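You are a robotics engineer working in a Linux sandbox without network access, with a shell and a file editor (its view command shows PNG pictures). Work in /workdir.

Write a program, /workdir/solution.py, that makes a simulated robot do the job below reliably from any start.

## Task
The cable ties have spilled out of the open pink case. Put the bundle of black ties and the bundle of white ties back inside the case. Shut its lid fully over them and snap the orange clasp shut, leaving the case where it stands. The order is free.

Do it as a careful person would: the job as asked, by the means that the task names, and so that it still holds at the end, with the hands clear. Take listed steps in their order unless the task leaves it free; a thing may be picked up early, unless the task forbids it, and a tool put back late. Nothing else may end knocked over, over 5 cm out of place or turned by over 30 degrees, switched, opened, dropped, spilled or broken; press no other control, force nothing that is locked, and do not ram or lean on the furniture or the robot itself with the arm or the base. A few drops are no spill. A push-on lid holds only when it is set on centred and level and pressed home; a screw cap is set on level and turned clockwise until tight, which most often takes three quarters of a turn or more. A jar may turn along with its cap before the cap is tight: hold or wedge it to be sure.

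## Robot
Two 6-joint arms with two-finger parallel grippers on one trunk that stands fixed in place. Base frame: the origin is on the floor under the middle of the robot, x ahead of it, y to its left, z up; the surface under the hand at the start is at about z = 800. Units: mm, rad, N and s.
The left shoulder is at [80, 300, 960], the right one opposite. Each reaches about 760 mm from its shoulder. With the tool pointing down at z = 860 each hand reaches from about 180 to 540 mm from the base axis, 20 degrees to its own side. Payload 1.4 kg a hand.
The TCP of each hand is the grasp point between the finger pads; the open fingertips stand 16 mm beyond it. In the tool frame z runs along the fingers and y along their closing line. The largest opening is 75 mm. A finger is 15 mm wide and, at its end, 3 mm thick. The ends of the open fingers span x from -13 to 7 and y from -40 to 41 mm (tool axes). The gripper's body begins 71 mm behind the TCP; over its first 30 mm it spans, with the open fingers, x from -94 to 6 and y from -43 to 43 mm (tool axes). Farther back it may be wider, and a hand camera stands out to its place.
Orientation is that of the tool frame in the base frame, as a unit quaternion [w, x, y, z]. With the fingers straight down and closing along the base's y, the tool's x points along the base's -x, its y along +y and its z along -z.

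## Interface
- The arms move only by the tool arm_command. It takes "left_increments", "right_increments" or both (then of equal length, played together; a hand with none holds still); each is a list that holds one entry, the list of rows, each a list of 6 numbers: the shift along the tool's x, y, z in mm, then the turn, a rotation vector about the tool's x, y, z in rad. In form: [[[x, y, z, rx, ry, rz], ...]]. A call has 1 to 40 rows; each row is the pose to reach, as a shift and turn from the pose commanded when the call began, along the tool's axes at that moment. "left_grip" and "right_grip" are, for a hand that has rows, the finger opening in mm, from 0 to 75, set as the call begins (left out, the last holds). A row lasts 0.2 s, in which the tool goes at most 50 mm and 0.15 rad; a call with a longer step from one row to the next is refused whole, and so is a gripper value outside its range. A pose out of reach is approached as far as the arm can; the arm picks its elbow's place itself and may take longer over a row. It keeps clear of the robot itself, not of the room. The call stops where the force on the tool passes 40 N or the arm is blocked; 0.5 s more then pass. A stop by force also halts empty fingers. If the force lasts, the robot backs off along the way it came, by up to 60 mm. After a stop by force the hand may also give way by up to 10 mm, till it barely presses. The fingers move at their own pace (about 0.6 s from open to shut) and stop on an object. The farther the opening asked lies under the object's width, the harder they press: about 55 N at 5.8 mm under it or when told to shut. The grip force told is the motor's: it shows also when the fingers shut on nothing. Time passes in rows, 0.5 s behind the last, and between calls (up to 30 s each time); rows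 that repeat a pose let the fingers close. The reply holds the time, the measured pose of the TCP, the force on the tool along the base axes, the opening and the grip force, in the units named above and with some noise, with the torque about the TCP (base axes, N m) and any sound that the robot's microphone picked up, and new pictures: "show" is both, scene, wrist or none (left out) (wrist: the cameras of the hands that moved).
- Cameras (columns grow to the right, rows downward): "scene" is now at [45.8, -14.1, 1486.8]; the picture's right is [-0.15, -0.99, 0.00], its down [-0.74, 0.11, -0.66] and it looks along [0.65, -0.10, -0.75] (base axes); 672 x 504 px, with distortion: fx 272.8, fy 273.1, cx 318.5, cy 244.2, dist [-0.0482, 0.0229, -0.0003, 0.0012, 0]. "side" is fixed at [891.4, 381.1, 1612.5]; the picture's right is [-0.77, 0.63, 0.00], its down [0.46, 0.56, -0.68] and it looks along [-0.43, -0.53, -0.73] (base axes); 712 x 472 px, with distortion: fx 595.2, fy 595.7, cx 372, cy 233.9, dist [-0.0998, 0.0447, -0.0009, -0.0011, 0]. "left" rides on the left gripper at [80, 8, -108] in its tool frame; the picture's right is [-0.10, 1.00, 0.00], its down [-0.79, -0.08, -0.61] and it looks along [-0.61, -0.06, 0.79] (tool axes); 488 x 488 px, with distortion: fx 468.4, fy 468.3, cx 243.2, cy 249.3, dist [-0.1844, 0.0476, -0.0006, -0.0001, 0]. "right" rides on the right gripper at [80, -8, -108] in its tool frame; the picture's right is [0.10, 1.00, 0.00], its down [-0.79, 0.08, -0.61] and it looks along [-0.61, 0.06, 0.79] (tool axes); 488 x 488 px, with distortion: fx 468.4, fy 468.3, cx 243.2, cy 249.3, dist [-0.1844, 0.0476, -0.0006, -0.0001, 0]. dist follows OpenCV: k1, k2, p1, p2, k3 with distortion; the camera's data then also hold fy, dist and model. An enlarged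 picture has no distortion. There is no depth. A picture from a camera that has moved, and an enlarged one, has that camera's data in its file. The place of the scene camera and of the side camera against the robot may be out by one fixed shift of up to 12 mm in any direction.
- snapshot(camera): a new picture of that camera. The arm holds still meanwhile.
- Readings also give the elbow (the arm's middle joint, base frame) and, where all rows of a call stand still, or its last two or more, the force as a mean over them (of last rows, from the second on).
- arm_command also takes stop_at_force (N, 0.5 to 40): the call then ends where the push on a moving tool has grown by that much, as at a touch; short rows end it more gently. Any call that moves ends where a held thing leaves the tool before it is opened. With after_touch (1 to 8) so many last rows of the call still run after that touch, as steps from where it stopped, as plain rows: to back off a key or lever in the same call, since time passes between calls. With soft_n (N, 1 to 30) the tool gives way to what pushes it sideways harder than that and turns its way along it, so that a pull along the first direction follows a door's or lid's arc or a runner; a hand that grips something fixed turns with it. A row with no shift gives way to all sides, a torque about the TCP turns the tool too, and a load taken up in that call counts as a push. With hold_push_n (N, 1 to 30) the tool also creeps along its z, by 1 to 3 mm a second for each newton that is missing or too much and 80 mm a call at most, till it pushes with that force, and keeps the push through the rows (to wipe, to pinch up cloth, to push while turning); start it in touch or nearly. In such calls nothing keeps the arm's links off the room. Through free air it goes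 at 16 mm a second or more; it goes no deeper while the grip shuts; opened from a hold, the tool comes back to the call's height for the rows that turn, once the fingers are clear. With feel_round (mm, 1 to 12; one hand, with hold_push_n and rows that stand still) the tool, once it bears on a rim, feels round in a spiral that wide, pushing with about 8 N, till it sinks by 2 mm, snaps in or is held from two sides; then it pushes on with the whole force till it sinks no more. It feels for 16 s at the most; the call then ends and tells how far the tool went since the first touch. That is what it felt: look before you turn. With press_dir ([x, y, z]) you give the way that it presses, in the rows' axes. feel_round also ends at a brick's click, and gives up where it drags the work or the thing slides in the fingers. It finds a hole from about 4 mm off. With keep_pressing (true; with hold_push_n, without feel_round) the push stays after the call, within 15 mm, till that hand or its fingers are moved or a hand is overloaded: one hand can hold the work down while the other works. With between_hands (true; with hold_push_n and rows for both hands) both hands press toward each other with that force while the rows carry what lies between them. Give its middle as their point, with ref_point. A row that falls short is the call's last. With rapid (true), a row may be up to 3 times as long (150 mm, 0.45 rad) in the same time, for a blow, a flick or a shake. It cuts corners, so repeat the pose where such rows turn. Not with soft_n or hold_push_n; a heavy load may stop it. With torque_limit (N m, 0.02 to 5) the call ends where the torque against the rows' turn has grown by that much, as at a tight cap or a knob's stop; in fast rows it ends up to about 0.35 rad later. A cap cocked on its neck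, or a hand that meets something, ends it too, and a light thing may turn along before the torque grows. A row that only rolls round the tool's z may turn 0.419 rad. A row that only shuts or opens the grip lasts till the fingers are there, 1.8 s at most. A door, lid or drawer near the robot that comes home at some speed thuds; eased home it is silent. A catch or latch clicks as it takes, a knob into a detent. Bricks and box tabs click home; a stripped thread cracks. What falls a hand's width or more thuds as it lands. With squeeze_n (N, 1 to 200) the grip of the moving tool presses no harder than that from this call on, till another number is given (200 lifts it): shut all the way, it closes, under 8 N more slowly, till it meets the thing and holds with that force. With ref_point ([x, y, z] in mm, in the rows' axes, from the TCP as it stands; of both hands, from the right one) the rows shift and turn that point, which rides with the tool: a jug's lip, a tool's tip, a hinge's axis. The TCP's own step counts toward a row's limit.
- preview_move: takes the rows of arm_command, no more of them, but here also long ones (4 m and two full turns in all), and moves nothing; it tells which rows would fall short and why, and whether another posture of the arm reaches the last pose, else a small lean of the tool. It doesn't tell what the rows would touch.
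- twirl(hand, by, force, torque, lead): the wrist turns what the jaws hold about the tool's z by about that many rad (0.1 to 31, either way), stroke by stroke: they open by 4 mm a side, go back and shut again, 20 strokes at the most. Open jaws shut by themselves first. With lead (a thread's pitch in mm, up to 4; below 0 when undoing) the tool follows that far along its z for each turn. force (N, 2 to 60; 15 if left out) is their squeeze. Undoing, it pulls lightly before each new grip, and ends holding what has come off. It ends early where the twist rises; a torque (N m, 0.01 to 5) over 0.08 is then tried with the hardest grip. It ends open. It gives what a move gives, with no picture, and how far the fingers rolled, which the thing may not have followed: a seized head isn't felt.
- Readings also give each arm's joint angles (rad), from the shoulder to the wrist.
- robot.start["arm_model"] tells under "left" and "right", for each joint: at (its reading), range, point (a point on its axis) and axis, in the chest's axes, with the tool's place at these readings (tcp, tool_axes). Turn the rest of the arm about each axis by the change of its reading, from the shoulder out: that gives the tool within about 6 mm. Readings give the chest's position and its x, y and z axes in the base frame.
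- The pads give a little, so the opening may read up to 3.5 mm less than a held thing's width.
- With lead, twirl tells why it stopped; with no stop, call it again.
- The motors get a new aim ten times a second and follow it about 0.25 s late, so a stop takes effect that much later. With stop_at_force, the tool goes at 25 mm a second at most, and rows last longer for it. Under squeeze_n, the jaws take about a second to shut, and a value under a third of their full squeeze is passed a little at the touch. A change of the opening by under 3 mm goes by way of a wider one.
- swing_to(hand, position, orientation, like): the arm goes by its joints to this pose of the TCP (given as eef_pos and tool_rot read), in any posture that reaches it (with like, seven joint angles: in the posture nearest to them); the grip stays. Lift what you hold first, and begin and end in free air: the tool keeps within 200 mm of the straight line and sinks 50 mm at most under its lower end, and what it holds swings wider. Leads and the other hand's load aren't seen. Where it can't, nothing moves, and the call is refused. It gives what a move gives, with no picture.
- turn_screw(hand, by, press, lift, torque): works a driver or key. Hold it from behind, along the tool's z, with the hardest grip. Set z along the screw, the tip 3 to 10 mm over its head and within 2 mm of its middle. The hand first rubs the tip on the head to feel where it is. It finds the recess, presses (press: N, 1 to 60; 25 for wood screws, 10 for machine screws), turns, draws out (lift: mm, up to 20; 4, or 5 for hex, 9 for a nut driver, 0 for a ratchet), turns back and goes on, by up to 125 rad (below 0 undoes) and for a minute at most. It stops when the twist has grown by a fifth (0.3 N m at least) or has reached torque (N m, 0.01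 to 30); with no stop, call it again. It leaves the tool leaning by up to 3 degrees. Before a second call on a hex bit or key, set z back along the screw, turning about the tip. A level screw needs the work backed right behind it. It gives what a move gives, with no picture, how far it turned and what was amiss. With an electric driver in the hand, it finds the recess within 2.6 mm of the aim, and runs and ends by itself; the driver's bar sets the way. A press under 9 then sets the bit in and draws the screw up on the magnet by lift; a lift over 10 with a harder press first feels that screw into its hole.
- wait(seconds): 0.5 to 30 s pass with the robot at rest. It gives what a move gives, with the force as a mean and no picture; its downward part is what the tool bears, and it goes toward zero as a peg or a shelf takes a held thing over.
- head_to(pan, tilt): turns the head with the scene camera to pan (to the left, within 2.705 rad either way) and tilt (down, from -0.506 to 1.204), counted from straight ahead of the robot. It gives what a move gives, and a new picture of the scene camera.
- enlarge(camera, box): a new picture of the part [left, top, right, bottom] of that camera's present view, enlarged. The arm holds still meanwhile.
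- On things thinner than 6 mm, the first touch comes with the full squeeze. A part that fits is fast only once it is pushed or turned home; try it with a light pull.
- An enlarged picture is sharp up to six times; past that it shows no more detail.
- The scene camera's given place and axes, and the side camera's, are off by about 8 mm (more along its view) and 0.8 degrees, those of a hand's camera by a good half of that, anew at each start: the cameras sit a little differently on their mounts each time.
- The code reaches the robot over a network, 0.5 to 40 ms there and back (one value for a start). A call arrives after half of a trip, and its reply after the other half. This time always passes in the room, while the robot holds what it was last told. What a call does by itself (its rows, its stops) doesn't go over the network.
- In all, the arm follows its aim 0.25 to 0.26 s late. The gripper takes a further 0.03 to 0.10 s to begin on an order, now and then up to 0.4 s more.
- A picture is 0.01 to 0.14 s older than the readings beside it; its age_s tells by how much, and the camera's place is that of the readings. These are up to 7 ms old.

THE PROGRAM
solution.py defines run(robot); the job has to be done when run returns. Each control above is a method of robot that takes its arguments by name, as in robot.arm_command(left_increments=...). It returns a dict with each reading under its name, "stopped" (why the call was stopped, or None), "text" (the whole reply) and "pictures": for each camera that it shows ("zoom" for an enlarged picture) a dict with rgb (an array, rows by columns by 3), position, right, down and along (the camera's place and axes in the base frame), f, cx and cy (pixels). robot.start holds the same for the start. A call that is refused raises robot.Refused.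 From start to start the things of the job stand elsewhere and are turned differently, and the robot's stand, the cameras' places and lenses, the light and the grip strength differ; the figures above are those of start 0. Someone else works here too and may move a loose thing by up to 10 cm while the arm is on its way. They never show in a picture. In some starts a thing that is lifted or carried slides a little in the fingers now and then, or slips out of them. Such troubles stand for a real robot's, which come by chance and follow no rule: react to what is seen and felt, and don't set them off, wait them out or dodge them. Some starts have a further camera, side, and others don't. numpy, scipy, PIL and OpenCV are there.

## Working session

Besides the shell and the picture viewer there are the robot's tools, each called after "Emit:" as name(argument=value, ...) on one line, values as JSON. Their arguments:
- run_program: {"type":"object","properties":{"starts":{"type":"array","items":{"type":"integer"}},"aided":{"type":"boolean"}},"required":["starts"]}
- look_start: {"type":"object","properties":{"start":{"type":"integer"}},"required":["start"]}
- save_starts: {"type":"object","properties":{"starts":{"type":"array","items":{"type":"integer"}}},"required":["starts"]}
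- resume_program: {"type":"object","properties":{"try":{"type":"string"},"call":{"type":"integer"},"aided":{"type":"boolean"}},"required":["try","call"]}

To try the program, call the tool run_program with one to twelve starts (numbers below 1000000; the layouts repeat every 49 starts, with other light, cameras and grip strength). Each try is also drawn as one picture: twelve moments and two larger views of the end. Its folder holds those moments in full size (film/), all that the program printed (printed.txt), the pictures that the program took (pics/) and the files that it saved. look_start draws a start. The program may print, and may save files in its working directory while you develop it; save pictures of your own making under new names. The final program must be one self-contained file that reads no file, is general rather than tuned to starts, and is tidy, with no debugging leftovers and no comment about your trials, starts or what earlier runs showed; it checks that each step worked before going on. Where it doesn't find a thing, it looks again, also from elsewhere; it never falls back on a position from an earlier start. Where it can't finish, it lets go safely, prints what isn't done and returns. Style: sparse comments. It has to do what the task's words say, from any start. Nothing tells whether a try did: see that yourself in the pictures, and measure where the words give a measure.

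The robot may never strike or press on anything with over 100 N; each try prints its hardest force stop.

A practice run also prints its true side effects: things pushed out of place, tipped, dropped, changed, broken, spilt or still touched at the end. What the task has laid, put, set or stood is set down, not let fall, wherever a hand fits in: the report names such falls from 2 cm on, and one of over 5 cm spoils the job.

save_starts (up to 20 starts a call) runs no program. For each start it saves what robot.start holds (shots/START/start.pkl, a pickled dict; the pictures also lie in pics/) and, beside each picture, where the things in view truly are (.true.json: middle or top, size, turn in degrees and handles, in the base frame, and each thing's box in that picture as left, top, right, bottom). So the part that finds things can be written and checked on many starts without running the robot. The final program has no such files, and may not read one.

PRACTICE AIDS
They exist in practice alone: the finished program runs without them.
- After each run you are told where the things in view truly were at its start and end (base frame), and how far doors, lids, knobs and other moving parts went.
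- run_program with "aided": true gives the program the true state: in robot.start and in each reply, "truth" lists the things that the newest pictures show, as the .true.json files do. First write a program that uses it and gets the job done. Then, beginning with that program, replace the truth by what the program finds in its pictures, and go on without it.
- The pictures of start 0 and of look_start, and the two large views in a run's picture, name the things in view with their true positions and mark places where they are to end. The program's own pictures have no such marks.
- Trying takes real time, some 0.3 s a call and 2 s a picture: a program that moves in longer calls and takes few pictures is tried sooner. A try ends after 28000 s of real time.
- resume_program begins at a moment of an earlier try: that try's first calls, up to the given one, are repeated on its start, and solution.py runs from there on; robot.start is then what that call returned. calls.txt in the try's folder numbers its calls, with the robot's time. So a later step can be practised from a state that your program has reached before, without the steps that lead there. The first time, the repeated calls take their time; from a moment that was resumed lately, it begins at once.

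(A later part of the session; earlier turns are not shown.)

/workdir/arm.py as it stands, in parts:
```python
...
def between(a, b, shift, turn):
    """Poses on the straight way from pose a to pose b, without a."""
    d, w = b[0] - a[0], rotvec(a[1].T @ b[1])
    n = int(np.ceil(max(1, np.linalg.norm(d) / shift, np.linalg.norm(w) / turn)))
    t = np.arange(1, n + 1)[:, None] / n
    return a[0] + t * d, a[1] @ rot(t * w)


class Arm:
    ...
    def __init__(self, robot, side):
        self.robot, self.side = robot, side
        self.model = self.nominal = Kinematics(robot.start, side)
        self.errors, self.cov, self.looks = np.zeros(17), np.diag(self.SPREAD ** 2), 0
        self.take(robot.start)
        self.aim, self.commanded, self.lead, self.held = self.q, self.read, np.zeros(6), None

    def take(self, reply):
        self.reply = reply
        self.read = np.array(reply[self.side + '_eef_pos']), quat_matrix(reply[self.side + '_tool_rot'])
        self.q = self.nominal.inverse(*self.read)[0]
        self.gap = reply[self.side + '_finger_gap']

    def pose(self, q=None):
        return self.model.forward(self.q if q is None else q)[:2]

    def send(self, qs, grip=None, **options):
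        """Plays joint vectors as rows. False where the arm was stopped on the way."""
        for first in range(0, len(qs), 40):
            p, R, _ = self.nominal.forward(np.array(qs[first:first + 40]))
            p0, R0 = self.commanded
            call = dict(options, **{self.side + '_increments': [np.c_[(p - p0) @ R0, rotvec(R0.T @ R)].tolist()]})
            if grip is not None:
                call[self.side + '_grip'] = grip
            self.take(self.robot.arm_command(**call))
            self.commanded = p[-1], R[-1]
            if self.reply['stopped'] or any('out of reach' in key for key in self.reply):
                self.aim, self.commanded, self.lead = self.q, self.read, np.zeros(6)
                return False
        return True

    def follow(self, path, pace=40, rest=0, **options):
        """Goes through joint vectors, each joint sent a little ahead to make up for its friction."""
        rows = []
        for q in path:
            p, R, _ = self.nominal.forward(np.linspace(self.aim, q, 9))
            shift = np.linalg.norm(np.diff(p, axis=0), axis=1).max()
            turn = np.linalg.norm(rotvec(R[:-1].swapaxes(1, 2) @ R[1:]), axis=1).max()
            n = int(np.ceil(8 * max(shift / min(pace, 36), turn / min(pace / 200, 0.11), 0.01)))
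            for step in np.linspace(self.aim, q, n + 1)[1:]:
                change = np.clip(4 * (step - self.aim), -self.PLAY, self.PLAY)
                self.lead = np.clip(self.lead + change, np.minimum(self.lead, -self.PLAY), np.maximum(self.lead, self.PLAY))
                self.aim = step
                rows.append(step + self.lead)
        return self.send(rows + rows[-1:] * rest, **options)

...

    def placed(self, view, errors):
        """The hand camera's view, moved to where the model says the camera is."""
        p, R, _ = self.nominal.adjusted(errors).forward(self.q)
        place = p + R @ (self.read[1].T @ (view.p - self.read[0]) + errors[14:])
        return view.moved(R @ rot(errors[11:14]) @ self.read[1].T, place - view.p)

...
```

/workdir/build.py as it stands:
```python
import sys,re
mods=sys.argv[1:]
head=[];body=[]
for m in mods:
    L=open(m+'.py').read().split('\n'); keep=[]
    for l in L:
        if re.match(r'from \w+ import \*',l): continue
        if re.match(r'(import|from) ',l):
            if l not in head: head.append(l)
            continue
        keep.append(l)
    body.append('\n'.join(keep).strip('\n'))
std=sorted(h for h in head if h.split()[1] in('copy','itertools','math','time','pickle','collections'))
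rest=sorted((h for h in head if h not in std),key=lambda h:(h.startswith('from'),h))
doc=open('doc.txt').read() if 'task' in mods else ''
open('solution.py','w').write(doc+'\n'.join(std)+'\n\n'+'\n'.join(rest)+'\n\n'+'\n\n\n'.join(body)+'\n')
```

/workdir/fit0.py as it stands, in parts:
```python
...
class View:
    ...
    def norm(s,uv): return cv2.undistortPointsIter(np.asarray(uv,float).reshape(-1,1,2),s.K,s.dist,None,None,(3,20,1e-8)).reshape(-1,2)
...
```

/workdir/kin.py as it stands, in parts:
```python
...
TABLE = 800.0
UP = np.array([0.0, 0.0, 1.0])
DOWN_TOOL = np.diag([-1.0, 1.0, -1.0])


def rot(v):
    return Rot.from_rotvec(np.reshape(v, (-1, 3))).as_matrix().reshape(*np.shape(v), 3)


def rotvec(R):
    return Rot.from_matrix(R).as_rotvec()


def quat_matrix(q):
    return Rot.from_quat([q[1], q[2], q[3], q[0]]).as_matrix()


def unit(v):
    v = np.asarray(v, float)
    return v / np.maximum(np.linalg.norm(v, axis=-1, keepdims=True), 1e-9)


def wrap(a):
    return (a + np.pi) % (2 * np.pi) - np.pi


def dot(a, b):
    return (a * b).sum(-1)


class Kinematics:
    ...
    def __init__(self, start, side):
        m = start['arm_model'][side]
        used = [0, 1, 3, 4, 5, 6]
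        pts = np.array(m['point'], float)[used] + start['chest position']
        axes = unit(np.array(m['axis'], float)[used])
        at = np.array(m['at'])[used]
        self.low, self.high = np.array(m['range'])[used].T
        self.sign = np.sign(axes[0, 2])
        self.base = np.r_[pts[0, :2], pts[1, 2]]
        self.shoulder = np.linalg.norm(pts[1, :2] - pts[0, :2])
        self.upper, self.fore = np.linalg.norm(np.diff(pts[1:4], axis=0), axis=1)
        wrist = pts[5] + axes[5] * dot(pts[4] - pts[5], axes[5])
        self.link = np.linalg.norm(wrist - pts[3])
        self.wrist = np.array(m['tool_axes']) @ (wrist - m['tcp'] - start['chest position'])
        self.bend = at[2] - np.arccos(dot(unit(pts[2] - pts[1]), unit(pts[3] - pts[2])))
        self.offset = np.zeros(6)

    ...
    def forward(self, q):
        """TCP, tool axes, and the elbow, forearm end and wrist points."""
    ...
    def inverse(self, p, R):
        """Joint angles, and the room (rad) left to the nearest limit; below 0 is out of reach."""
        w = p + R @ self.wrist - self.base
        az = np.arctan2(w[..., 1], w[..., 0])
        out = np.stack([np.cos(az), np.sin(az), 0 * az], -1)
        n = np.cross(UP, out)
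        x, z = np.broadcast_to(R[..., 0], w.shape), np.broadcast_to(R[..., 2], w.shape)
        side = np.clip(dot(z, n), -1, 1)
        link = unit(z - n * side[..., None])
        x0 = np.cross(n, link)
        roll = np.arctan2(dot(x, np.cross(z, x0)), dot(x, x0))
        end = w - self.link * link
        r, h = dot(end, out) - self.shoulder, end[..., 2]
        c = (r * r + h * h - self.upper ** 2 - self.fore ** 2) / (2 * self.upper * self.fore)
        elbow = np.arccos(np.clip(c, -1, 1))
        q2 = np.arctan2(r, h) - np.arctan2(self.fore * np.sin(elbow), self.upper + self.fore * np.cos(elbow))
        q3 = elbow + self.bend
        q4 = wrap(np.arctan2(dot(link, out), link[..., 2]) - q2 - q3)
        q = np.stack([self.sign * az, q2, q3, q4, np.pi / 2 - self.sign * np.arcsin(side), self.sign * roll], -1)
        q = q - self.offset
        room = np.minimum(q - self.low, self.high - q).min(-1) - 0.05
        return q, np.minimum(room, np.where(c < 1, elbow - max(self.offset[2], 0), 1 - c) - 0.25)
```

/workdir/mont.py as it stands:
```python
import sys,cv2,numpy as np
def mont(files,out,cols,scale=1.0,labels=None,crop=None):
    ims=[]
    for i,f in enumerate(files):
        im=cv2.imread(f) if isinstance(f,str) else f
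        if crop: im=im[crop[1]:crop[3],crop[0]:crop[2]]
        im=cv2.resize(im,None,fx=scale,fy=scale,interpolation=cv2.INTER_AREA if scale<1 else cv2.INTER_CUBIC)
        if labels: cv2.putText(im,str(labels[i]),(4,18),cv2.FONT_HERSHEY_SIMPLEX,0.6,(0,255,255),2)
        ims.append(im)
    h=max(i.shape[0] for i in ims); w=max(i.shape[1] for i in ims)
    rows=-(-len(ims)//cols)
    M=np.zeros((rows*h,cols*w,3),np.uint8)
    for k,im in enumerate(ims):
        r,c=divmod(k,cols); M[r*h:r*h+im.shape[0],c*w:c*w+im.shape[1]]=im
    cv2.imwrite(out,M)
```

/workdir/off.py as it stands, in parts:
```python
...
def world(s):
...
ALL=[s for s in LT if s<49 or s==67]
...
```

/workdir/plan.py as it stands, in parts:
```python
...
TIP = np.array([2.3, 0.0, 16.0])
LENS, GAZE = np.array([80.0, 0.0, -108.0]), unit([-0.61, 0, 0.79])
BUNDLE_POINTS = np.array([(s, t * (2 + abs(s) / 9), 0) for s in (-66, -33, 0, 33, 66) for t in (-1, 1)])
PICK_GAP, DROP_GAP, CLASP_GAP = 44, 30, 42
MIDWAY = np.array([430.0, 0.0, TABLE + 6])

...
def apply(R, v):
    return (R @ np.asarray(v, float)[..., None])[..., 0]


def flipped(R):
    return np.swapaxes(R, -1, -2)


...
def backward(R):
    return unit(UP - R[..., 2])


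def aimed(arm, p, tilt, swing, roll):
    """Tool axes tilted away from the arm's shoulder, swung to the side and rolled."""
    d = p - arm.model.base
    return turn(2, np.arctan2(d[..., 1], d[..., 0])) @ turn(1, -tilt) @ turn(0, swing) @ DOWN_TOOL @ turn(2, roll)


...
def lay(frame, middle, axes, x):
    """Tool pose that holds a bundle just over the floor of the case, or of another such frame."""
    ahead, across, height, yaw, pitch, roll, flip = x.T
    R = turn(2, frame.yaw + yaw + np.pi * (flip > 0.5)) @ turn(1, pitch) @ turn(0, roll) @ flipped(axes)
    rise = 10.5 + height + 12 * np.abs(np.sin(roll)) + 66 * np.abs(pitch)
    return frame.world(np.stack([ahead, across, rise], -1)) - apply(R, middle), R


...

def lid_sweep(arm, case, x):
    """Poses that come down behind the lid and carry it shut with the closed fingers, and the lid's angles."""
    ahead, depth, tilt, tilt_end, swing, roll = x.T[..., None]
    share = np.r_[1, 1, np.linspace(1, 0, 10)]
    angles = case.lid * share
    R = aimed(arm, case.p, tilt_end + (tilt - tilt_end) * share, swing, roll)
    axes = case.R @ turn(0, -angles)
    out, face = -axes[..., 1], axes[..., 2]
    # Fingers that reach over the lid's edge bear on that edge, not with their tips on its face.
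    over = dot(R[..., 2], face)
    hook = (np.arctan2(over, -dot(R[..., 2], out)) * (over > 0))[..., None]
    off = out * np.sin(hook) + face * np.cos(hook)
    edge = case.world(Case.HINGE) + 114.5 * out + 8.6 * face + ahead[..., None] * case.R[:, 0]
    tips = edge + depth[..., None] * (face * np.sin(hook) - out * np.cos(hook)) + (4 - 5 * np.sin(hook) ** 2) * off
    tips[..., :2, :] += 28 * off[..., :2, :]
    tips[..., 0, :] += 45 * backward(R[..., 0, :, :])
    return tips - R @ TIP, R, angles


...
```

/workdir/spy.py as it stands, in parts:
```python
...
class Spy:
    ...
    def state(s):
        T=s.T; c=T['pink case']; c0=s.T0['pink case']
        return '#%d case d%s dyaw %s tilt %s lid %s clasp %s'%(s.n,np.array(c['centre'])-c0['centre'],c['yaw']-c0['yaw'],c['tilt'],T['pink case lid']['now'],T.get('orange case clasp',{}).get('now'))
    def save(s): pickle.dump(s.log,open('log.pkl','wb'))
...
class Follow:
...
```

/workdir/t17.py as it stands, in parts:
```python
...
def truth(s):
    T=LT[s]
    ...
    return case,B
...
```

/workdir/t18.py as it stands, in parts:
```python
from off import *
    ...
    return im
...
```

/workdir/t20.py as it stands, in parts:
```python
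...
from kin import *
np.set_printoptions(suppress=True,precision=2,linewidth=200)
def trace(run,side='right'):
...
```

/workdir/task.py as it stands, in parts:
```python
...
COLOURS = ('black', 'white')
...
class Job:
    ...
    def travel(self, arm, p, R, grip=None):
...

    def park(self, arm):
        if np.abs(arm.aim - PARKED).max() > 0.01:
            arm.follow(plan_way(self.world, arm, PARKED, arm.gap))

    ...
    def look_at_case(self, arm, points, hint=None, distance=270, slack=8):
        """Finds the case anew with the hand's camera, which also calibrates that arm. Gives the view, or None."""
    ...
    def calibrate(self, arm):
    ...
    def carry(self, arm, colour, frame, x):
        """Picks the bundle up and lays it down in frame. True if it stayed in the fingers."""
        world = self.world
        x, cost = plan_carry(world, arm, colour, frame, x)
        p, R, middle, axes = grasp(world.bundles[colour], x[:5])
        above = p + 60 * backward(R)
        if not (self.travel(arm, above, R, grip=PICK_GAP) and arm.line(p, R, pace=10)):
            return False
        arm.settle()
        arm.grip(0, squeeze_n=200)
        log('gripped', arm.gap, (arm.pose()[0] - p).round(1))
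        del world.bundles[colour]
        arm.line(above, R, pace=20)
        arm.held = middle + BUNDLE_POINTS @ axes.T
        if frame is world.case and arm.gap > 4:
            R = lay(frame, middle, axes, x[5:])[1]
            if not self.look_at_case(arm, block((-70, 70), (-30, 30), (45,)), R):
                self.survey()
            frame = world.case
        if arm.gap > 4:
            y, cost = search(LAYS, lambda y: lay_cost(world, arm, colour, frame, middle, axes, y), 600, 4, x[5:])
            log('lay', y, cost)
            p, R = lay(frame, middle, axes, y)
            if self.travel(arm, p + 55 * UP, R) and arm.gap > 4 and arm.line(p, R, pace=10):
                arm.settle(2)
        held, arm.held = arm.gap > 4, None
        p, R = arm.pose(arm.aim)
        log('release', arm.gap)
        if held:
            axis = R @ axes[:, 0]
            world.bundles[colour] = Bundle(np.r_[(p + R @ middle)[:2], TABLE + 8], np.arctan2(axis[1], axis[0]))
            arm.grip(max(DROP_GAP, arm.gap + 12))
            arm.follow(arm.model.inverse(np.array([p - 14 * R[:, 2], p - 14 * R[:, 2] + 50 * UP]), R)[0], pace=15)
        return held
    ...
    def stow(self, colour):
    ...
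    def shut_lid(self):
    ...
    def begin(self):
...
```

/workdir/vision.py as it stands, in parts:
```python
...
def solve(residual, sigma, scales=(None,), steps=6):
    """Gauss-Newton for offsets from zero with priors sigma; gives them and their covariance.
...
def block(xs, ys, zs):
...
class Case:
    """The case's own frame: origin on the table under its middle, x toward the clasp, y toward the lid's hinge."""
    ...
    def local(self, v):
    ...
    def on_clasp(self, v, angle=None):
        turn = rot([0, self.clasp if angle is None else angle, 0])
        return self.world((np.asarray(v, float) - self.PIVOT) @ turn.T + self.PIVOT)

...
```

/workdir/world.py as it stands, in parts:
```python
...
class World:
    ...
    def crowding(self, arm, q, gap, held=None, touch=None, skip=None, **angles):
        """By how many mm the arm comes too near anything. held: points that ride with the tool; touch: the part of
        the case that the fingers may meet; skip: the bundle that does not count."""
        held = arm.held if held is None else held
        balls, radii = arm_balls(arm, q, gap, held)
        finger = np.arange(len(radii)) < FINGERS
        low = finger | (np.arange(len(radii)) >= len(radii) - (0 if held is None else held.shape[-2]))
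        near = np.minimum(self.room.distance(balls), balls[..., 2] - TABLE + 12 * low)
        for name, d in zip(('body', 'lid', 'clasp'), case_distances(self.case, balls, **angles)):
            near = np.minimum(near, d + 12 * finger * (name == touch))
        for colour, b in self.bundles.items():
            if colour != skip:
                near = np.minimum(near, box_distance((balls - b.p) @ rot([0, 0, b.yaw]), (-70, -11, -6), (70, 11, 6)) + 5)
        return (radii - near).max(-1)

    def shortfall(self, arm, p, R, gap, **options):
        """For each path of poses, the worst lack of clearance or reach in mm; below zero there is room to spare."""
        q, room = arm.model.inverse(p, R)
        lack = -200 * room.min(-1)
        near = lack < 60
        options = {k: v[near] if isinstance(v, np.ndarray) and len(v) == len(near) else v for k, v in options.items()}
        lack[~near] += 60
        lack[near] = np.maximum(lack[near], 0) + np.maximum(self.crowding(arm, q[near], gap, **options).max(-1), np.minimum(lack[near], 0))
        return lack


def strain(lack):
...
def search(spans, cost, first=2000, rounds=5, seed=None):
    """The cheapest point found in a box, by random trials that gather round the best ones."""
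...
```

```bash
cd /workdir && mkdir -p old && cp kin.py arm.py plan.py task.py world.py vision.py old/ && python3 - <<'EOF'
import re
def sub(f,a,b,n=1):
    s=open(f).read(); assert s.count(a)>=1,(f,a); open(f,'w').write(s.replace(a,b) if n==0 else s.replace(a,b,n))
sub('kin.py',"1 - c) - 0.25)","1 - c) - 0.33)")
sub('kin.py',"        used = [0, 1, 3, 4, 5, 6]\n","")
sub('kin.py',"[used]","[JOINTS]",0)
sub('kin.py',"DOWN_TOOL = np.diag([-1.0, 1.0, -1.0])\n","DOWN_TOOL = np.diag([-1.0, 1.0, -1.0])\nJOINTS = [0, 1, 3, 4, 5, 6]\n")
sub('arm.py',"""        self.aim, self.commanded, self.lead, self.held = self.q, self.read, np.zeros(6), None
""","""        self.restart()
        self.held = None
""")
sub('arm.py',"""        self.read = np.array(reply[self.side + '_eef_pos']), quat_matrix(reply[self.side + '_tool_rot'])
        self.q = self.nominal.inverse(*self.read)[0]
        self.gap = reply[self.side + '_finger_gap']
""","""        self.q = np.array(reply[self.side + '_joint angles'])[JOINTS]
        self.read = self.nominal.forward(self.q)[:2]
        self.gap = reply[self.side + '_finger_gap']

    def restart(self):
        self.aim, self.commanded, self.lead, self.trim = self.q, self.read, np.zeros(6), np.zeros(6)
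""")
sub('arm.py',"""                self.aim, self.commanded, self.lead = self.q, self.read, np.zeros(6)
""","""                self.restart()
""")
s=open('arm.py').read()
a=s.index("    def follow("); b=s.index("    def placed(")
s=s[:a]+'''    def follow(self, path, pace=40, **options):
        """Goes through joint vectors, each joint sent a little ahead to make up for its friction."""
        rows = []
        for q in path:
            p, R, _ = self.nominal.forward(np.linspace(self.aim, q, 9))
            shift = np.linalg.norm(np.diff(p, axis=0), axis=1).max()
            turn = np.linalg.norm(rotvec(R[:-1].swapaxes(1, 2) @ R[1:]), axis=1).max()
            n = int(np.ceil(8 * max(shift / min(pace, 34), turn / min(pace / 200, 0.11), 0.01)))
            for step in np.linspace(self.aim, q, n + 1)[1:]:
                self.lead = np.clip(self.lead + np.clip(3 * (step - self.aim), -self.PLAY, self.PLAY), -self.PLAY, self.PLAY)
                self.aim = step
                rows.append(step + self.lead + self.trim)
        return self.send(rows, **options)

    def line(self, p, R=None, **options):
        here = self.pose(self.aim)
        q, room = self.model.inverse(*between(here, (p, here[1] if R is None else R), 36, 0.11))
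        return room.min() > -0.1 and self.follow(q, **options)

    def miss(self):
        return self.pose(self.aim)[0] - self.pose()[0]

    def correct(self, gain):
        """Trims the next commands by the smallest joint changes that would cancel the TCP's present miss."""
        J = (self.pose(self.q + 1e-3 * np.eye(6))[0] - self.pose()[0]) / 1e-3
        change = gain * J @ np.linalg.solve(J.T @ J + 900 * np.eye(3), np.clip(self.miss(), -7, 7))
        self.trim = np.clip(self.trim + change, -0.02, 0.02)
        self.lead = np.clip(self.lead + 1.5 * change, -self.PLAY, self.PLAY)

    def settle(self, within=1.5):
        for _ in range(5):
            if np.linalg.norm(self.miss()) > within:
                self.correct(0.6)
                self.follow([self.aim])

    def trace(self, ps, Rs, pace):
        """Goes through poses one call at a time, correcting as it goes."""
        for p, R in zip(ps, np.broadcast_to(Rs, (len(ps), 3, 3))):
            if not self.line(p, R, pace=pace):
                return False
            self.correct(0.4)
        return True

    def grip(self, gap):
        self.follow([self.aim] * 2, grip=gap)

'''+s[b:]
open('arm.py','w').write(s)
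s=open('kin.py').read()
s=s.replace('''def quat_matrix(q):
    return Rot.from_quat([q[1], q[2], q[3], q[0]]).as_matrix()


''','')
open('kin.py','w').write(s)
for f in ('t20.py',):
    s=open(f).read(); open(f,'w').write(s.replace("np.set_print","quat_matrix=lambda q:Rot.from_quat([q[1],q[2],q[3],q[0]]).as_matrix()\nnp.set_print",1))

s=open('plan.py').read()
s=s[:s.index("def lid_sweep(")]+'''def bearing(frame, R, depth):
    """Sets the fingers against a face that looks along frame's x, depth below its top edge. Gives the TCP's offset
    from that edge, the way off the contact, and how far the fingers lean over the edge and so bear on it instead."""
    A = flipped(frame) @ R
    tips, roots = np.moveaxis(FINGER_EDGES @ flipped(A)[..., None, :, :], -2, 0)
    down = np.concatenate([tips - roots, A[..., None, :, 2]], -2)
    over = np.maximum(np.arctan2(down[..., 0], -down[..., 2]), 0)
    aside = 0.5 * down[..., 1] / np.maximum(np.hypot(down[..., 0], down[..., 2]), np.abs(down[..., 1]))
    offsets = np.asarray(depth)[..., None, None] * np.stack([np.sin(over), aside, -np.cos(over)], -1)[..., :4, :] - tips
    off = turn(1, -over[..., 4])[..., 0]
    first = np.exp(dot(offsets, off[..., None, :]))
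    first /= first.sum(-1, keepdims=True)
    return apply(frame, (first[..., None] * offsets).sum(-2)), apply(frame, off), dot(first, over[..., :4])


def lid_sweep(arm, case, x):
    """Poses that come down behind the lid and carry it shut with the closed fingers, and the lid's angles."""
    ahead, depth, tilt, tilt_end, swing, roll = x.T[..., None]
    share = np.r_[1, 1, np.linspace(1, 0, 10)]
    angles = case.lid * share
    R = aimed(arm, case.p, tilt_end + (tilt - tilt_end) * share, swing, roll)
    axes = case.R @ turn(0, -angles)
    offset, off, _ = bearing(axes[..., [2, 0, 1]] * [1, -1, -1], R, depth)
    p = case.world(Case.HINGE) + axes @ [0, -114.5, 8.6] + ahead[..., None] * case.R[:, 0] + offset
    p[..., :2, :] += 28 * off[..., :2, :]
    p[..., 0, :] += 45 * backward(R[..., 0, :, :])
    return p, R, angles


def plan_lid(world, arm):
    def cost(x):
        p, R, angles = lid_sweep(arm, world.case, x)
        lack = np.maximum(world.shortfall(arm, p[:, :2], R[:, :2], 0),
                          world.shortfall(arm, p[:, 2::3], R[:, 2::3], 0, touch='lid', lid=angles[2::3, None]))
        return strain(lack) + np.abs(x - [0, 24, 0.1, 0.1, 0, 0]) @ [0, 0.2, 5, 4, 4, 1] + 0.15 * np.abs(np.abs(x[:, 0]) - 45)

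    return search([(-80, 80), (10, 35), (-0.4, 1.2), (-0.4, 1.1), (-0.8, 0.8), (-1.9, 1.9)], cost)


def hook(arm, case, x):
    """Poses that get the closed fingers behind the clasp's end and carry it shut, its angles, and the fingers' lean."""
    depth, tilt, swing, roll = x.T[..., None]
    angles = case.clasp * np.r_[1, 1, np.linspace(1, 0, 7), 0]
    R = aimed(arm, case.world(Case.PIVOT), tilt, swing, roll)
    offset, off, over = bearing(case.R @ turn(1, angles), R, depth)
    p = case.on_clasp(CLASP_END, angles) + offset - np.outer([-7, -7, *np.linspace(1, 6, 7), 0], case.R[:, 0])
    p[..., 0, :] += 40 * backward(R[..., 0, :, :])
    p[..., -1, :] += 8 * off[..., -1, :]
    return p, R, angles, over[..., 0]


def plan_hook(world, arm):
    def cost(x):
        p, R, angles, over = hook(arm, world.case, x)
        lack = np.maximum(world.shortfall(arm, p[:, :1], R, 0),
                          world.shortfall(arm, p[:, [1, 3, 5, 8]], R, 0, touch='clasp', clasp=angles[[1, 3, 5, 8], None]) - 3)
        low = TABLE + 1.5 - (p[:, 1, 2] + (R[:, 0, 2] @ FINGER_EDGES[:, 0].T).min(-1))
        slip = over - np.interp(world.case.clasp, [0.4, 1.2], [1.1, 0.85])
        return (strain(lack) + 3 * np.maximum(low, 0) + 12 * np.maximum(slip + 0.3, 0) + 80 * np.maximum(slip, 0)
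                + 1.2 * np.abs(x[:, 0] - 11) + np.abs(x[:, 1:] - [0.2, 0, 0]) @ [1, 2, 0.3])

    return search([(6, 11), (-0.9, 1.1), (-1.1, 1.1), (-1.9, 1.9)], cost)


def twist(case, x):
    """Poses that pinch the clasp's end by its sides and turn it up round its pivot, and the clasp's angles."""
    tilt, span, flip = x.T[..., None]
    turns = span * np.r_[0, np.linspace(0, 1, 5)]
    R = case.R @ turn(1, -tilt - turns) @ turn(2, np.pi * (flip > 0.5)) @ DOWN_TOOL
    p = case.on_clasp(CLASP_HOLD, case.clasp - turns) - R @ (TIP - [0, 0, 4])
    p[..., 0, :] += 30 * backward(R[..., 0, :, :])
    return p, R, case.clasp - turns


def plan_twist(world, arm):
    def cost(x):
        p, R, angles = twist(world.case, x)
        lack = world.shortfall(arm, p[:, [0, 1, 3, 5]], R[:, [0, 1, 3, 5]], CLASP_GAP, touch='clasp', clasp=angles[:, [0, 1, 3, 5], None])
        return strain(lack - 3) - 25 * x[:, 1]

    return search([(-0.6, 1.2), (0, world.case.clasp - CLASP_CLEAR), (0, 1)], cost, 600, 3)


def shove(case, x, distance):
    """Poses that slide the case along its length: pushed on its tail from outside, or pulled from inside."""
    tilt, flip = x.T[..., None]
    R = case.R @ turn(1, -tilt) @ turn(2, np.pi * (flip > 0.5)) @ DOWN_TOOL
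    frame, edge = (case.R @ turn(2, np.pi), (-96, 0, 42)) if distance > 0 else (case.R, (-92, 0, 36))
    offset, _, over = bearing(frame, R, 20 if distance > 0 else 14)
    p = case.world(edge) + offset + np.outer([10, 10, 0, -abs(distance), 8 - abs(distance)], frame[:, 0])
    p[..., 0, :] += 45 * UP
    return p, R, over[..., 0]


def plan_shove(world, arm, distance):
    def cost(x):
        p, R, over = shove(world.case, x, distance)
        return strain(world.shortfall(arm, p[:, :2], R, SHOVE_GAP)) + 10 * over + 3 * np.abs(x[:, 0])

    return search([(-0.8, 0.9), (0, 1)], cost, 200, 1)
'''
s=s.replace("""BUNDLE_POINTS = np.array([(s, t * (2 + abs(s) / 9), 0) for s in (-66, -33, 0, 33, 66) for t in (-1, 1)])
PICK_GAP, DROP_GAP, CLASP_GAP = 44, 30, 42
""","""FINGER_EDGES = np.array([[(x, 2.7 * s, 16), (root, 6.5 * s, -5)] for x, root in ((-3, -21.9), (7.7, 7.7)) for s in (-1, 1)])
BUNDLE_POINTS = block((-66, -33, 0, 33, 66), (-9, 9), (0,))
PICK_GAP, DROP_GAP, CLASP_GAP, SHOVE_GAP = 52, 36, 42, 56
CLASP_END, CLASP_HOLD = (108.1, 0, 47.3), (104.5, 0, 44.5)
CLASP_CLEAR = 0.42  # The lid only passes a clasp that is about this far open.
""")
open('plan.py','w').write(s)
sub('vision.py',"""        turn = rot([0, self.clasp if angle is None else angle, 0])
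        return self.world((np.asarray(v, float) - self.PIVOT) @ turn.T + self.PIVOT)""","""        turn = rot(np.multiply.outer(self.clasp if angle is None else angle, [0, 1, 0]))
        return self.world((turn @ (np.asarray(v, float) - self.PIVOT)[..., None])[..., 0] + self.PIVOT)""")
EOF
cat > t23.py <<'EOF'
from off import *
def best(plan,w,arms,*a):
    res=[]
    for arm in arms:
        res.append((*plan(w,arm,*a),arm))
        if res[-1][1]<8: break
    return min(res,key=lambda r:r[1])
if __name__=='__main__':
  for s in eval(sys.argv[1]):
    w,arms=world(s); w.bundles={}; c0=w.case; out='%2d'%s; t=time.time()
    for a0 in (70,45,24):
        w.case=Case(c0.p,c0.yaw,0.,np.radians(a0)); x,c,a=best(plan_hook,w,arms)
        out+=' | %d: %s c%4.0f over %.2f'%(a0,a.side[0],c,hook(a,w.case,x)[3])+(' %s'%x if a0==70 else '')
        if c<8: break
    else:
        pass
    if a0!=70:
        w.case=Case(c0.p,c0.yaw); x,c,a=best(plan_twist,w,arms); out+=' | twist %s c%4.0f %s'%(a.side[0],c+25*x[1],x[:2])
    print(out,flush=True)
EOF
export OMP_NUM_THREADS=1; (python3 t23.py "ALL[:25]" > v/o1.txt & python3 t23.py "ALL[25:]" > v/o2.txt; wait); cat v/o1.txt v/o2.txt
```

```text
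 0 | 70: r c 115 over 2.02 [10.65  0.75 -0.17 -0.19] | 45: r c  62 over 1.56 | 24: r c  13 over 1.16 | twist r c   2 [0.96 0.02]
 1 | 70: r c  88 over 1.70 [10.21  0.91  0.41 -0.73] | 45: r c  29 over 1.18 | 24: r c   4 over 0.81 | twist l c  14 [1.02 0.  ]
 2 | 70: r c   3 over 0.55 [11.    0.86  0.    1.59]
 3 | 70: r c   8 over 0.85 [10.98  0.38  0.91 -0.36] | 45: r c   3 over 0.66 | twist r c   0 [0.16 0.8 ]
 4 | 70: r c   3 over 0.55 [11.    1.06 -0.   -1.12]
 5 | 70: r c  50 over 1.26 [ 7.69  0.89 -0.22  0.27] | 45: r c   5 over 0.76 | twist r c 109 [0.27 0.01]
 6 | 70: r c   6 over 0.63 [11.    0.86 -1.05 -0.46]
 7 | 70: r c   3 over 0.55 [11.    1.05  0.   -1.09]
 8 | 70: r c   3 over 0.54 [11.    0.85  0.   -1.9 ]
 9 | 70: r c   6 over 0.67 [11.    1.1  -0.25  1.76]
10 | 70: r c   3 over 0.54 [11.    0.92 -0.   -1.57]
11 | 70: r c   3 over 0.54 [11.    0.85  0.   -1.51]
12 | 70: r c   4 over 0.55 [11.    0.57 -0.87 -0.29]
13 | 70: l c  11 over 0.87 [10.59  1.1  -0.32 -1.46] | 45: l c   4 over 0.66 | twist r c   1 [0.79 0.21]
14 | 70: r c   3 over 0.55 [11.    1.07 -0.01 -1.03]
15 | 70: r c  33 over 1.10 [ 9.86  0.92 -0.07  0.4 ] | 45: r c   3 over 0.65 | twist r c  44 [0.03 0.1 ]
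16 | 70: r c   3 over 0.55 [11.    0.9  -0.   -1.29]
17 | 70: l c   4 over 0.55 [11.    1.05 -0.46 -0.8 ]
19 | 70: l c   6 over 0.73 [10.95  1.1  -0.23 -1.33]
20 | 70: r c   7 over 0.76 [10.97  1.09 -0.55 -1.27]
21 | 70: r c   3 over 0.55 [11.    1.01 -0.   -1.28]
22 | 70: r c   3 over 0.55 [11.    0.84  0.   -1.9 ]
23 | 70: r c 160 over 2.35 [ 6.13  1.04  0.16 -0.59] | 45: r c  86 over 1.83 | 24: r c  38 over 1.43 | twist r c  18 [1.02 0.  ]
24 | 70: r c  23 over 0.96 [ 7.14  0.73  0.7  -0.1 ] | 45: r c   4 over 0.67 | twist r c   1 [0.85 0.13]
25 | 70: r c 136 over 2.21 [ 8.48  0.81 -0.13  1.68] | 45: r c  79 over 1.76 | 24: r c  33 over 1.36 | twist r c   2 [0.94 0.04]
26 | 70: r c  77 over 1.60 [11.    0.54  0.57 -1.08] | 45: r c  23 over 1.12 | 24: r c   3 over 0.83 | twist r c   0 [0.56 0.47]
27 | 70: r c   5 over 0.63 [10.95  1.1   0.27  1.49]
28 | 70: r c   8 over 0.85 [10.81  0.79  0.27  0.51]
29 | 70: r c   4 over 0.55 [11.    1.1   0.2   0.94]
30 | 70: r c   3 over 0.55 [11.    0.84 -0.    1.9 ]
31 | 70: l c 116 over 2.00 [ 8.6   1.04 -0.42  0.99] | 45: l c  59 over 1.52 | 24: l c  10 over 1.10 | twist r c   1 [0.87 0.11]
32 | 70: r c  77 over 1.62 [11.    0.47  0.25  0.22] | 45: r c  25 over 1.18 | 24: r c   2 over 0.84 | twist r c   0 [0.39 0.67]
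33 | 70: r c 162 over 2.28 [ 6.29  0.88 -0.21  1.77] | 45: r c  88 over 1.86 | 24: r c  41 over 1.44 | twist r c  64 [1.12 0.  ]
34 | 70: r c   4 over 0.55 [11.    1.1  -0.04 -1.02]
35 | 70: r c  67 over 1.46 [ 7.56  0.77 -0.09 -0.04] | 45: r c   8 over 0.98 | twist r c   1 [0.62 0.21]
36 | 70: r c   3 over 0.55 [11.    1.01 -0.   -1.19]
37 | 70: r c   7 over 0.76 [11.    1.1  -0.65 -1.01]
38 | 70: r c   6 over 0.60 [10.68  0.99 -0.82 -1.01]
39 | 70: r c   3 over 0.55 [11.    0.84  0.   -1.9 ]
40 | 70: r c 129 over 2.13 [ 8.34  0.83 -0.37  1.34] | 45: r c  73 over 1.70 | 24: r c  26 over 1.29 | twist r c   2 [0.92 0.06]
41 | 70: l c   4 over 0.55 [11.    1.02 -0.49 -0.77]
42 | 70: r c  65 over 1.44 [ 8.46  0.9  -0.24  0.05] | 45: r c   8 over 0.98 | twist r c 727 [-0.6   0.12]
43 | 70: r c 123 over 2.08 [ 8.07  0.69 -0.18  1.58] | 45: r c  69 over 1.64 | 24: r c  21 over 1.25 | twist r c   1 [0.8  0.19]
44 | 70: r c 130 over 2.15 [ 8.88  0.75 -0.2   1.79] | 45: r c  76 over 1.71 | 24: r c  29 over 1.32 | twist r c   2 [0.95 0.03]
45 | 70: r c   3 over 0.55 [11.    0.84  0.   -1.9 ]
46 | 70: r c  68 over 1.51 [11.    0.76 -0.14 -0.05] | 45: r c  12 over 1.03 | 24: r c   2 over 0.80 | twist r c  14 [0.47 0.16]
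47 | 70: l c  35 over 1.13 [10.88  1.03 -0.71 -1.21] | 45: l c   5 over 0.61 | twist r c   0 [0.33 0.74]
48 | 70: r c   3 over 0.55 [11.    1.03  0.   -1.29]
67 | 70: r c   3 over 0.55 [11.    0.84  0.    1.9 ]
```

```bash
cd /workdir && OMP_NUM_THREADS=1 python3 t18.py "[5,15,35,42,46,24,0,1,33,23,25,44]"
```

```text
(no output)
```

View /workdir/v/a.png

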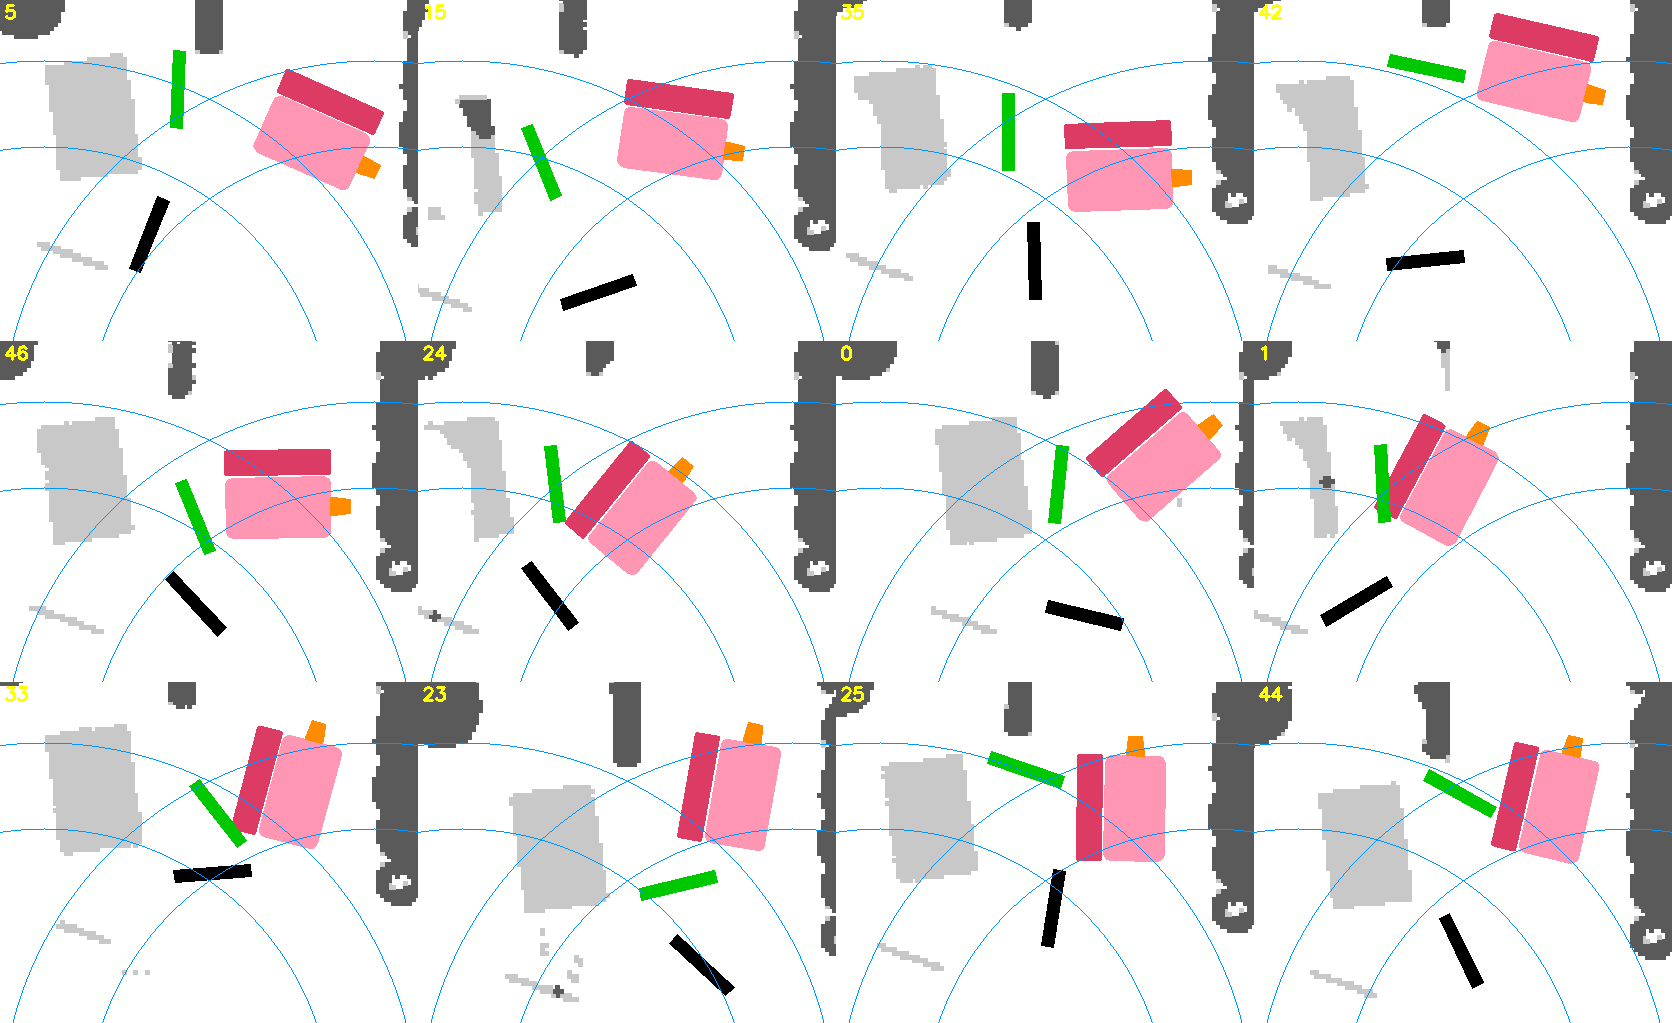

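```bash
cd /workdir && python3 - <<'EOF'
def sub(f,a,b,n=1):
    s=open(f).read(); assert s.count(a)>=1,(f,a); open(f,'w').write(s.replace(a,b) if n==0 else s.replace(a,b,n))
sub('task.py',"""        q, room = arm.model.inverse(p, R)
        return room > -0.06 and""","""        q, room = arm.model.inverse(p, R)
        arm.trim = np.zeros(6)
        return room > -0.1 and""")
sub('task.py',"""        if not (self.travel(arm, above, R, grip=PICK_GAP) and arm.line(p, R, pace=10)):
            return False
        arm.settle()
        arm.grip(0, squeeze_n=200)
""","""        if not self.approach(arm, above, p, R, PICK_GAP):
            return False
        arm.grip(0)
""")
sub('task.py',"""    def park(self, arm):""","""    def approach(self, arm, above, p, R, grip=None):
        \"\"\"Comes to p by way of a pose in free air, and stops once on the way to take out the arm's miss.\"\"\"
        if not self.travel(arm, above, R, grip):
            return False
        for spot, pace in ((p + 12 * unit(above - p), 12), (p, 4)):
            if not arm.line(spot, R, pace=pace):
                return False
            arm.settle()
        return True

    def park(self, arm):""")
sub('task.py',"""            if self.travel(arm, p + 55 * UP, R) and arm.gap > 4 and arm.line(p, R, pace=10):
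                arm.settle(2)
""","""            self.approach(arm, p + 55 * UP, p, R)
""")
sub('plan.py',"rise = 10.5 + height + 12 * np.abs(np.sin(roll))","rise = 12.5 + height + 12 * np.abs(np.sin(roll))")
sub('world.py',"(-70, -11, -6), (70, 11, 6)) + 5)","(-70, -13, -6), (70, 13, 6)) + 4)")
EOF
cat > exp8.py <<'EOF'
SPY=[]
def log(*a): print('#%d'%SPY[0].n,*a)
def ladder(S,job,rolls):
    w=job.world; arm=job.arms[0]
    job.calibrate(arm)
    job.look_at_case(arm,np.array([(60,-30,48),(60,30,48),(125,0,30)]),None,220)
    now=Follow(S,w.case)
    def peek(): arm.follow([arm.aim],show='scene'); w.case=now()
    peek()
    for step in range(6):
        a0=w.case.clasp
        if a0<.1: break
        for over in (1.6,1.45,1.3,1.15,1.0,.85,.7):
            if over>1.3 and a0>1: continue
            c=w.case; a0=c.clasp
            opts=[c.R@turn(1,a0-over+(0 if r==0 else .18))@turn(2,r)@DOWN_TOOL for r in rolls]
            R=max(opts,key=lambda R:arm.model.inverse(c.world([125,0,30]),R)[1])
            end=max(a0-.3,0) if a0>.5 else 0
            angles=np.r_[a0,a0,np.linspace(a0,end,4)]
            offset,off,ov=bearing(c.R@turn(1,angles),R,9.)
            p=c.on_clasp(CLASP_END,angles)+offset-np.outer([-7,-7,1,2.5,4,5],c.R[:,0]); p[0]+=40*backward(R)
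            lack=w.shortfall(arm,p[None,:2],R[None,None],0,touch='clasp')[0]
            if lack>3: print('skip',over,lack); continue
            job.approach(arm,p[0],p[1],R,0); E=[]
            for k in range(2,6): arm.trace(p[k:k+1],R,3); E.append(c.R.T@-arm.miss())
            arm.line(p[-1]+8*off[-1],pace=6); arm.line(p[-1]+8*off[-1]+40*UP); peek()
            log('a0 %.0f over %.2f'%(np.degrees(a0),ov[0]),'-> %.1f'%np.degrees(w.case.clasp),'slid',c.local(w.case.p).round(0),'miss xz',np.array(E)[:,[0,2]].round(0).ravel())
            if a0-w.case.clasp>.12: break
def run(robot):
    S=Spy(robot); SPY.append(S); job=Job(S)
    try:
        job.begin()
        for c in COLOURS: job.stow(c); log(S.state())
        job.shut_lid(); log(S.state())
        ladder(S,job,[0] if S.T0['pink case']['centre'][0]%2==ODD else [1.57,-1.57])
    finally: S.save()
ODD=0
EOF
python3 - <<'EOF'
from off import *
for s in ALL:
    c,B=truth(s); t=c.world([128,0,0]); d=t-[60,-300,800]; 
    print(s,c.p[:2].round(),'yaw %.0f r %.0f phi %.0f'%(np.degrees(c.yaw),np.linalg.norm(d),np.degrees(wrap(c.yaw-np.arctan2(d[1],d[0])))),end=' | ')
EOF
```

```text
0 [ 621. -216.] yaw -49 r 645 phi -48 | 1 [583.  24.] yaw -28 r 689 phi -51 | 2 [ 613. -176.] yaw -169 r 439 phi 178 | 3 [ 406. -106.] yaw -25 r 483 phi -42 | 4 [576. -12.] yaw 169 r 500 phi 130 | 5 [ 590. -187.] yaw -114 r 478 phi -114 | 6 [ 468. -166.] yaw 78 r 506 phi 47 | 7 [510. -26.] yaw 173 r 434 phi 131 | 8 [509. -42.] yaw -154 r 390 phi 175 | 9 [625. -76.] yaw -117 r 519 phi -129 | 10 [ 713. -153.] yaw 168 r 556 phi 150 | 11 [449. -87.] yaw -157 r 316 phi 172 | 12 [ 513. -144.] yaw 104 r 507 phi 70 | 13 [ 586. -164.] yaw 51 r 651 phi 30 | 14 [ 463. -115.] yaw 165 r 354 phi 127 | 15 [589. -83.] yaw -98 r 519 phi -108 | 16 [642.  36.]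 yaw -166 r 550 phi 160 | 17 [622.  -4.] yaw 79 r 722 phi 43 | 19 [ 652. -156.] yaw 70 r 689 phi 47 | 20 [ 692. -195.] yaw 93 r 667 phi 73 | 21 [447. -39.] yaw -179 r 366 phi 136 | 22 [ 514. -115.] yaw -159 r 362 phi 178 | 23 [ 645. -211.] yaw -10 r 714 phi -15 | 24 [528. -28.] yaw -39 r 599 phi -58 | 25 [ 620. -163.] yaw -1 r 701 phi -12 | 26 [503. -84.] yaw -8 r 603 phi -27 | 27 [ 408. -151.] yaw -93 r 342 phi -97 | 28 [ 441. -106.] yaw -91 r 384 phi -101 | 29 [524.  14.] yaw -90 r 500 phi -112 | 30 [ 529. -152.] yaw -159 r 364 phi -175 | 31 [572. -74.] yaw 17 r 687 phi -6 | 32 [ 486. -182.] yaw -1 r 566 phi -13 | 33 [ 650. -166.] yaw -15 r 721 phi -23 | 34 [477. -58.] yaw 166 r 400 phi 123 | 35 [ 523. -136.] yaw -88 r 469 phi -92 | 36 [653. -21.] yaw 169 r 557 phi 136 | 37 [ 648. -139.] yaw 94 r 647 phi 68 | 38 [524.   2.] yaw 109 r 598 phi 64 | 39 [ 709. -181.] yaw -173 r 532 phi 176 | 40 [ 625. -212.] yaw 29 r 693 phi 17 | 41 [ 488. -165.] yaw 59 r 551 phi 33 | 42 [ 702. -129.] yaw -103 r 615 phi -107 | 43 [ 598. -207.] yaw 7 r 674 phi -2 | 44 [ 623. -175.] yaw -13 r 694 phi -21 | 45 [ 634. -126.] yaw -172 r 474 phi 169 | 46 [ 547. -126.] yaw -89 r 491 phi -94 | 47 [433. -98.] yaw 9 r 547 phi -15 | 48 [504.  -1.] yaw 178 r 438 phi 134 | 67 [ 538. -177.] yaw -157 r 367 phi -168 | 
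```

```bash
cd /workdir && python3 build.py kin vision arm world plan task spy exp8
```

```text
(no output)
```

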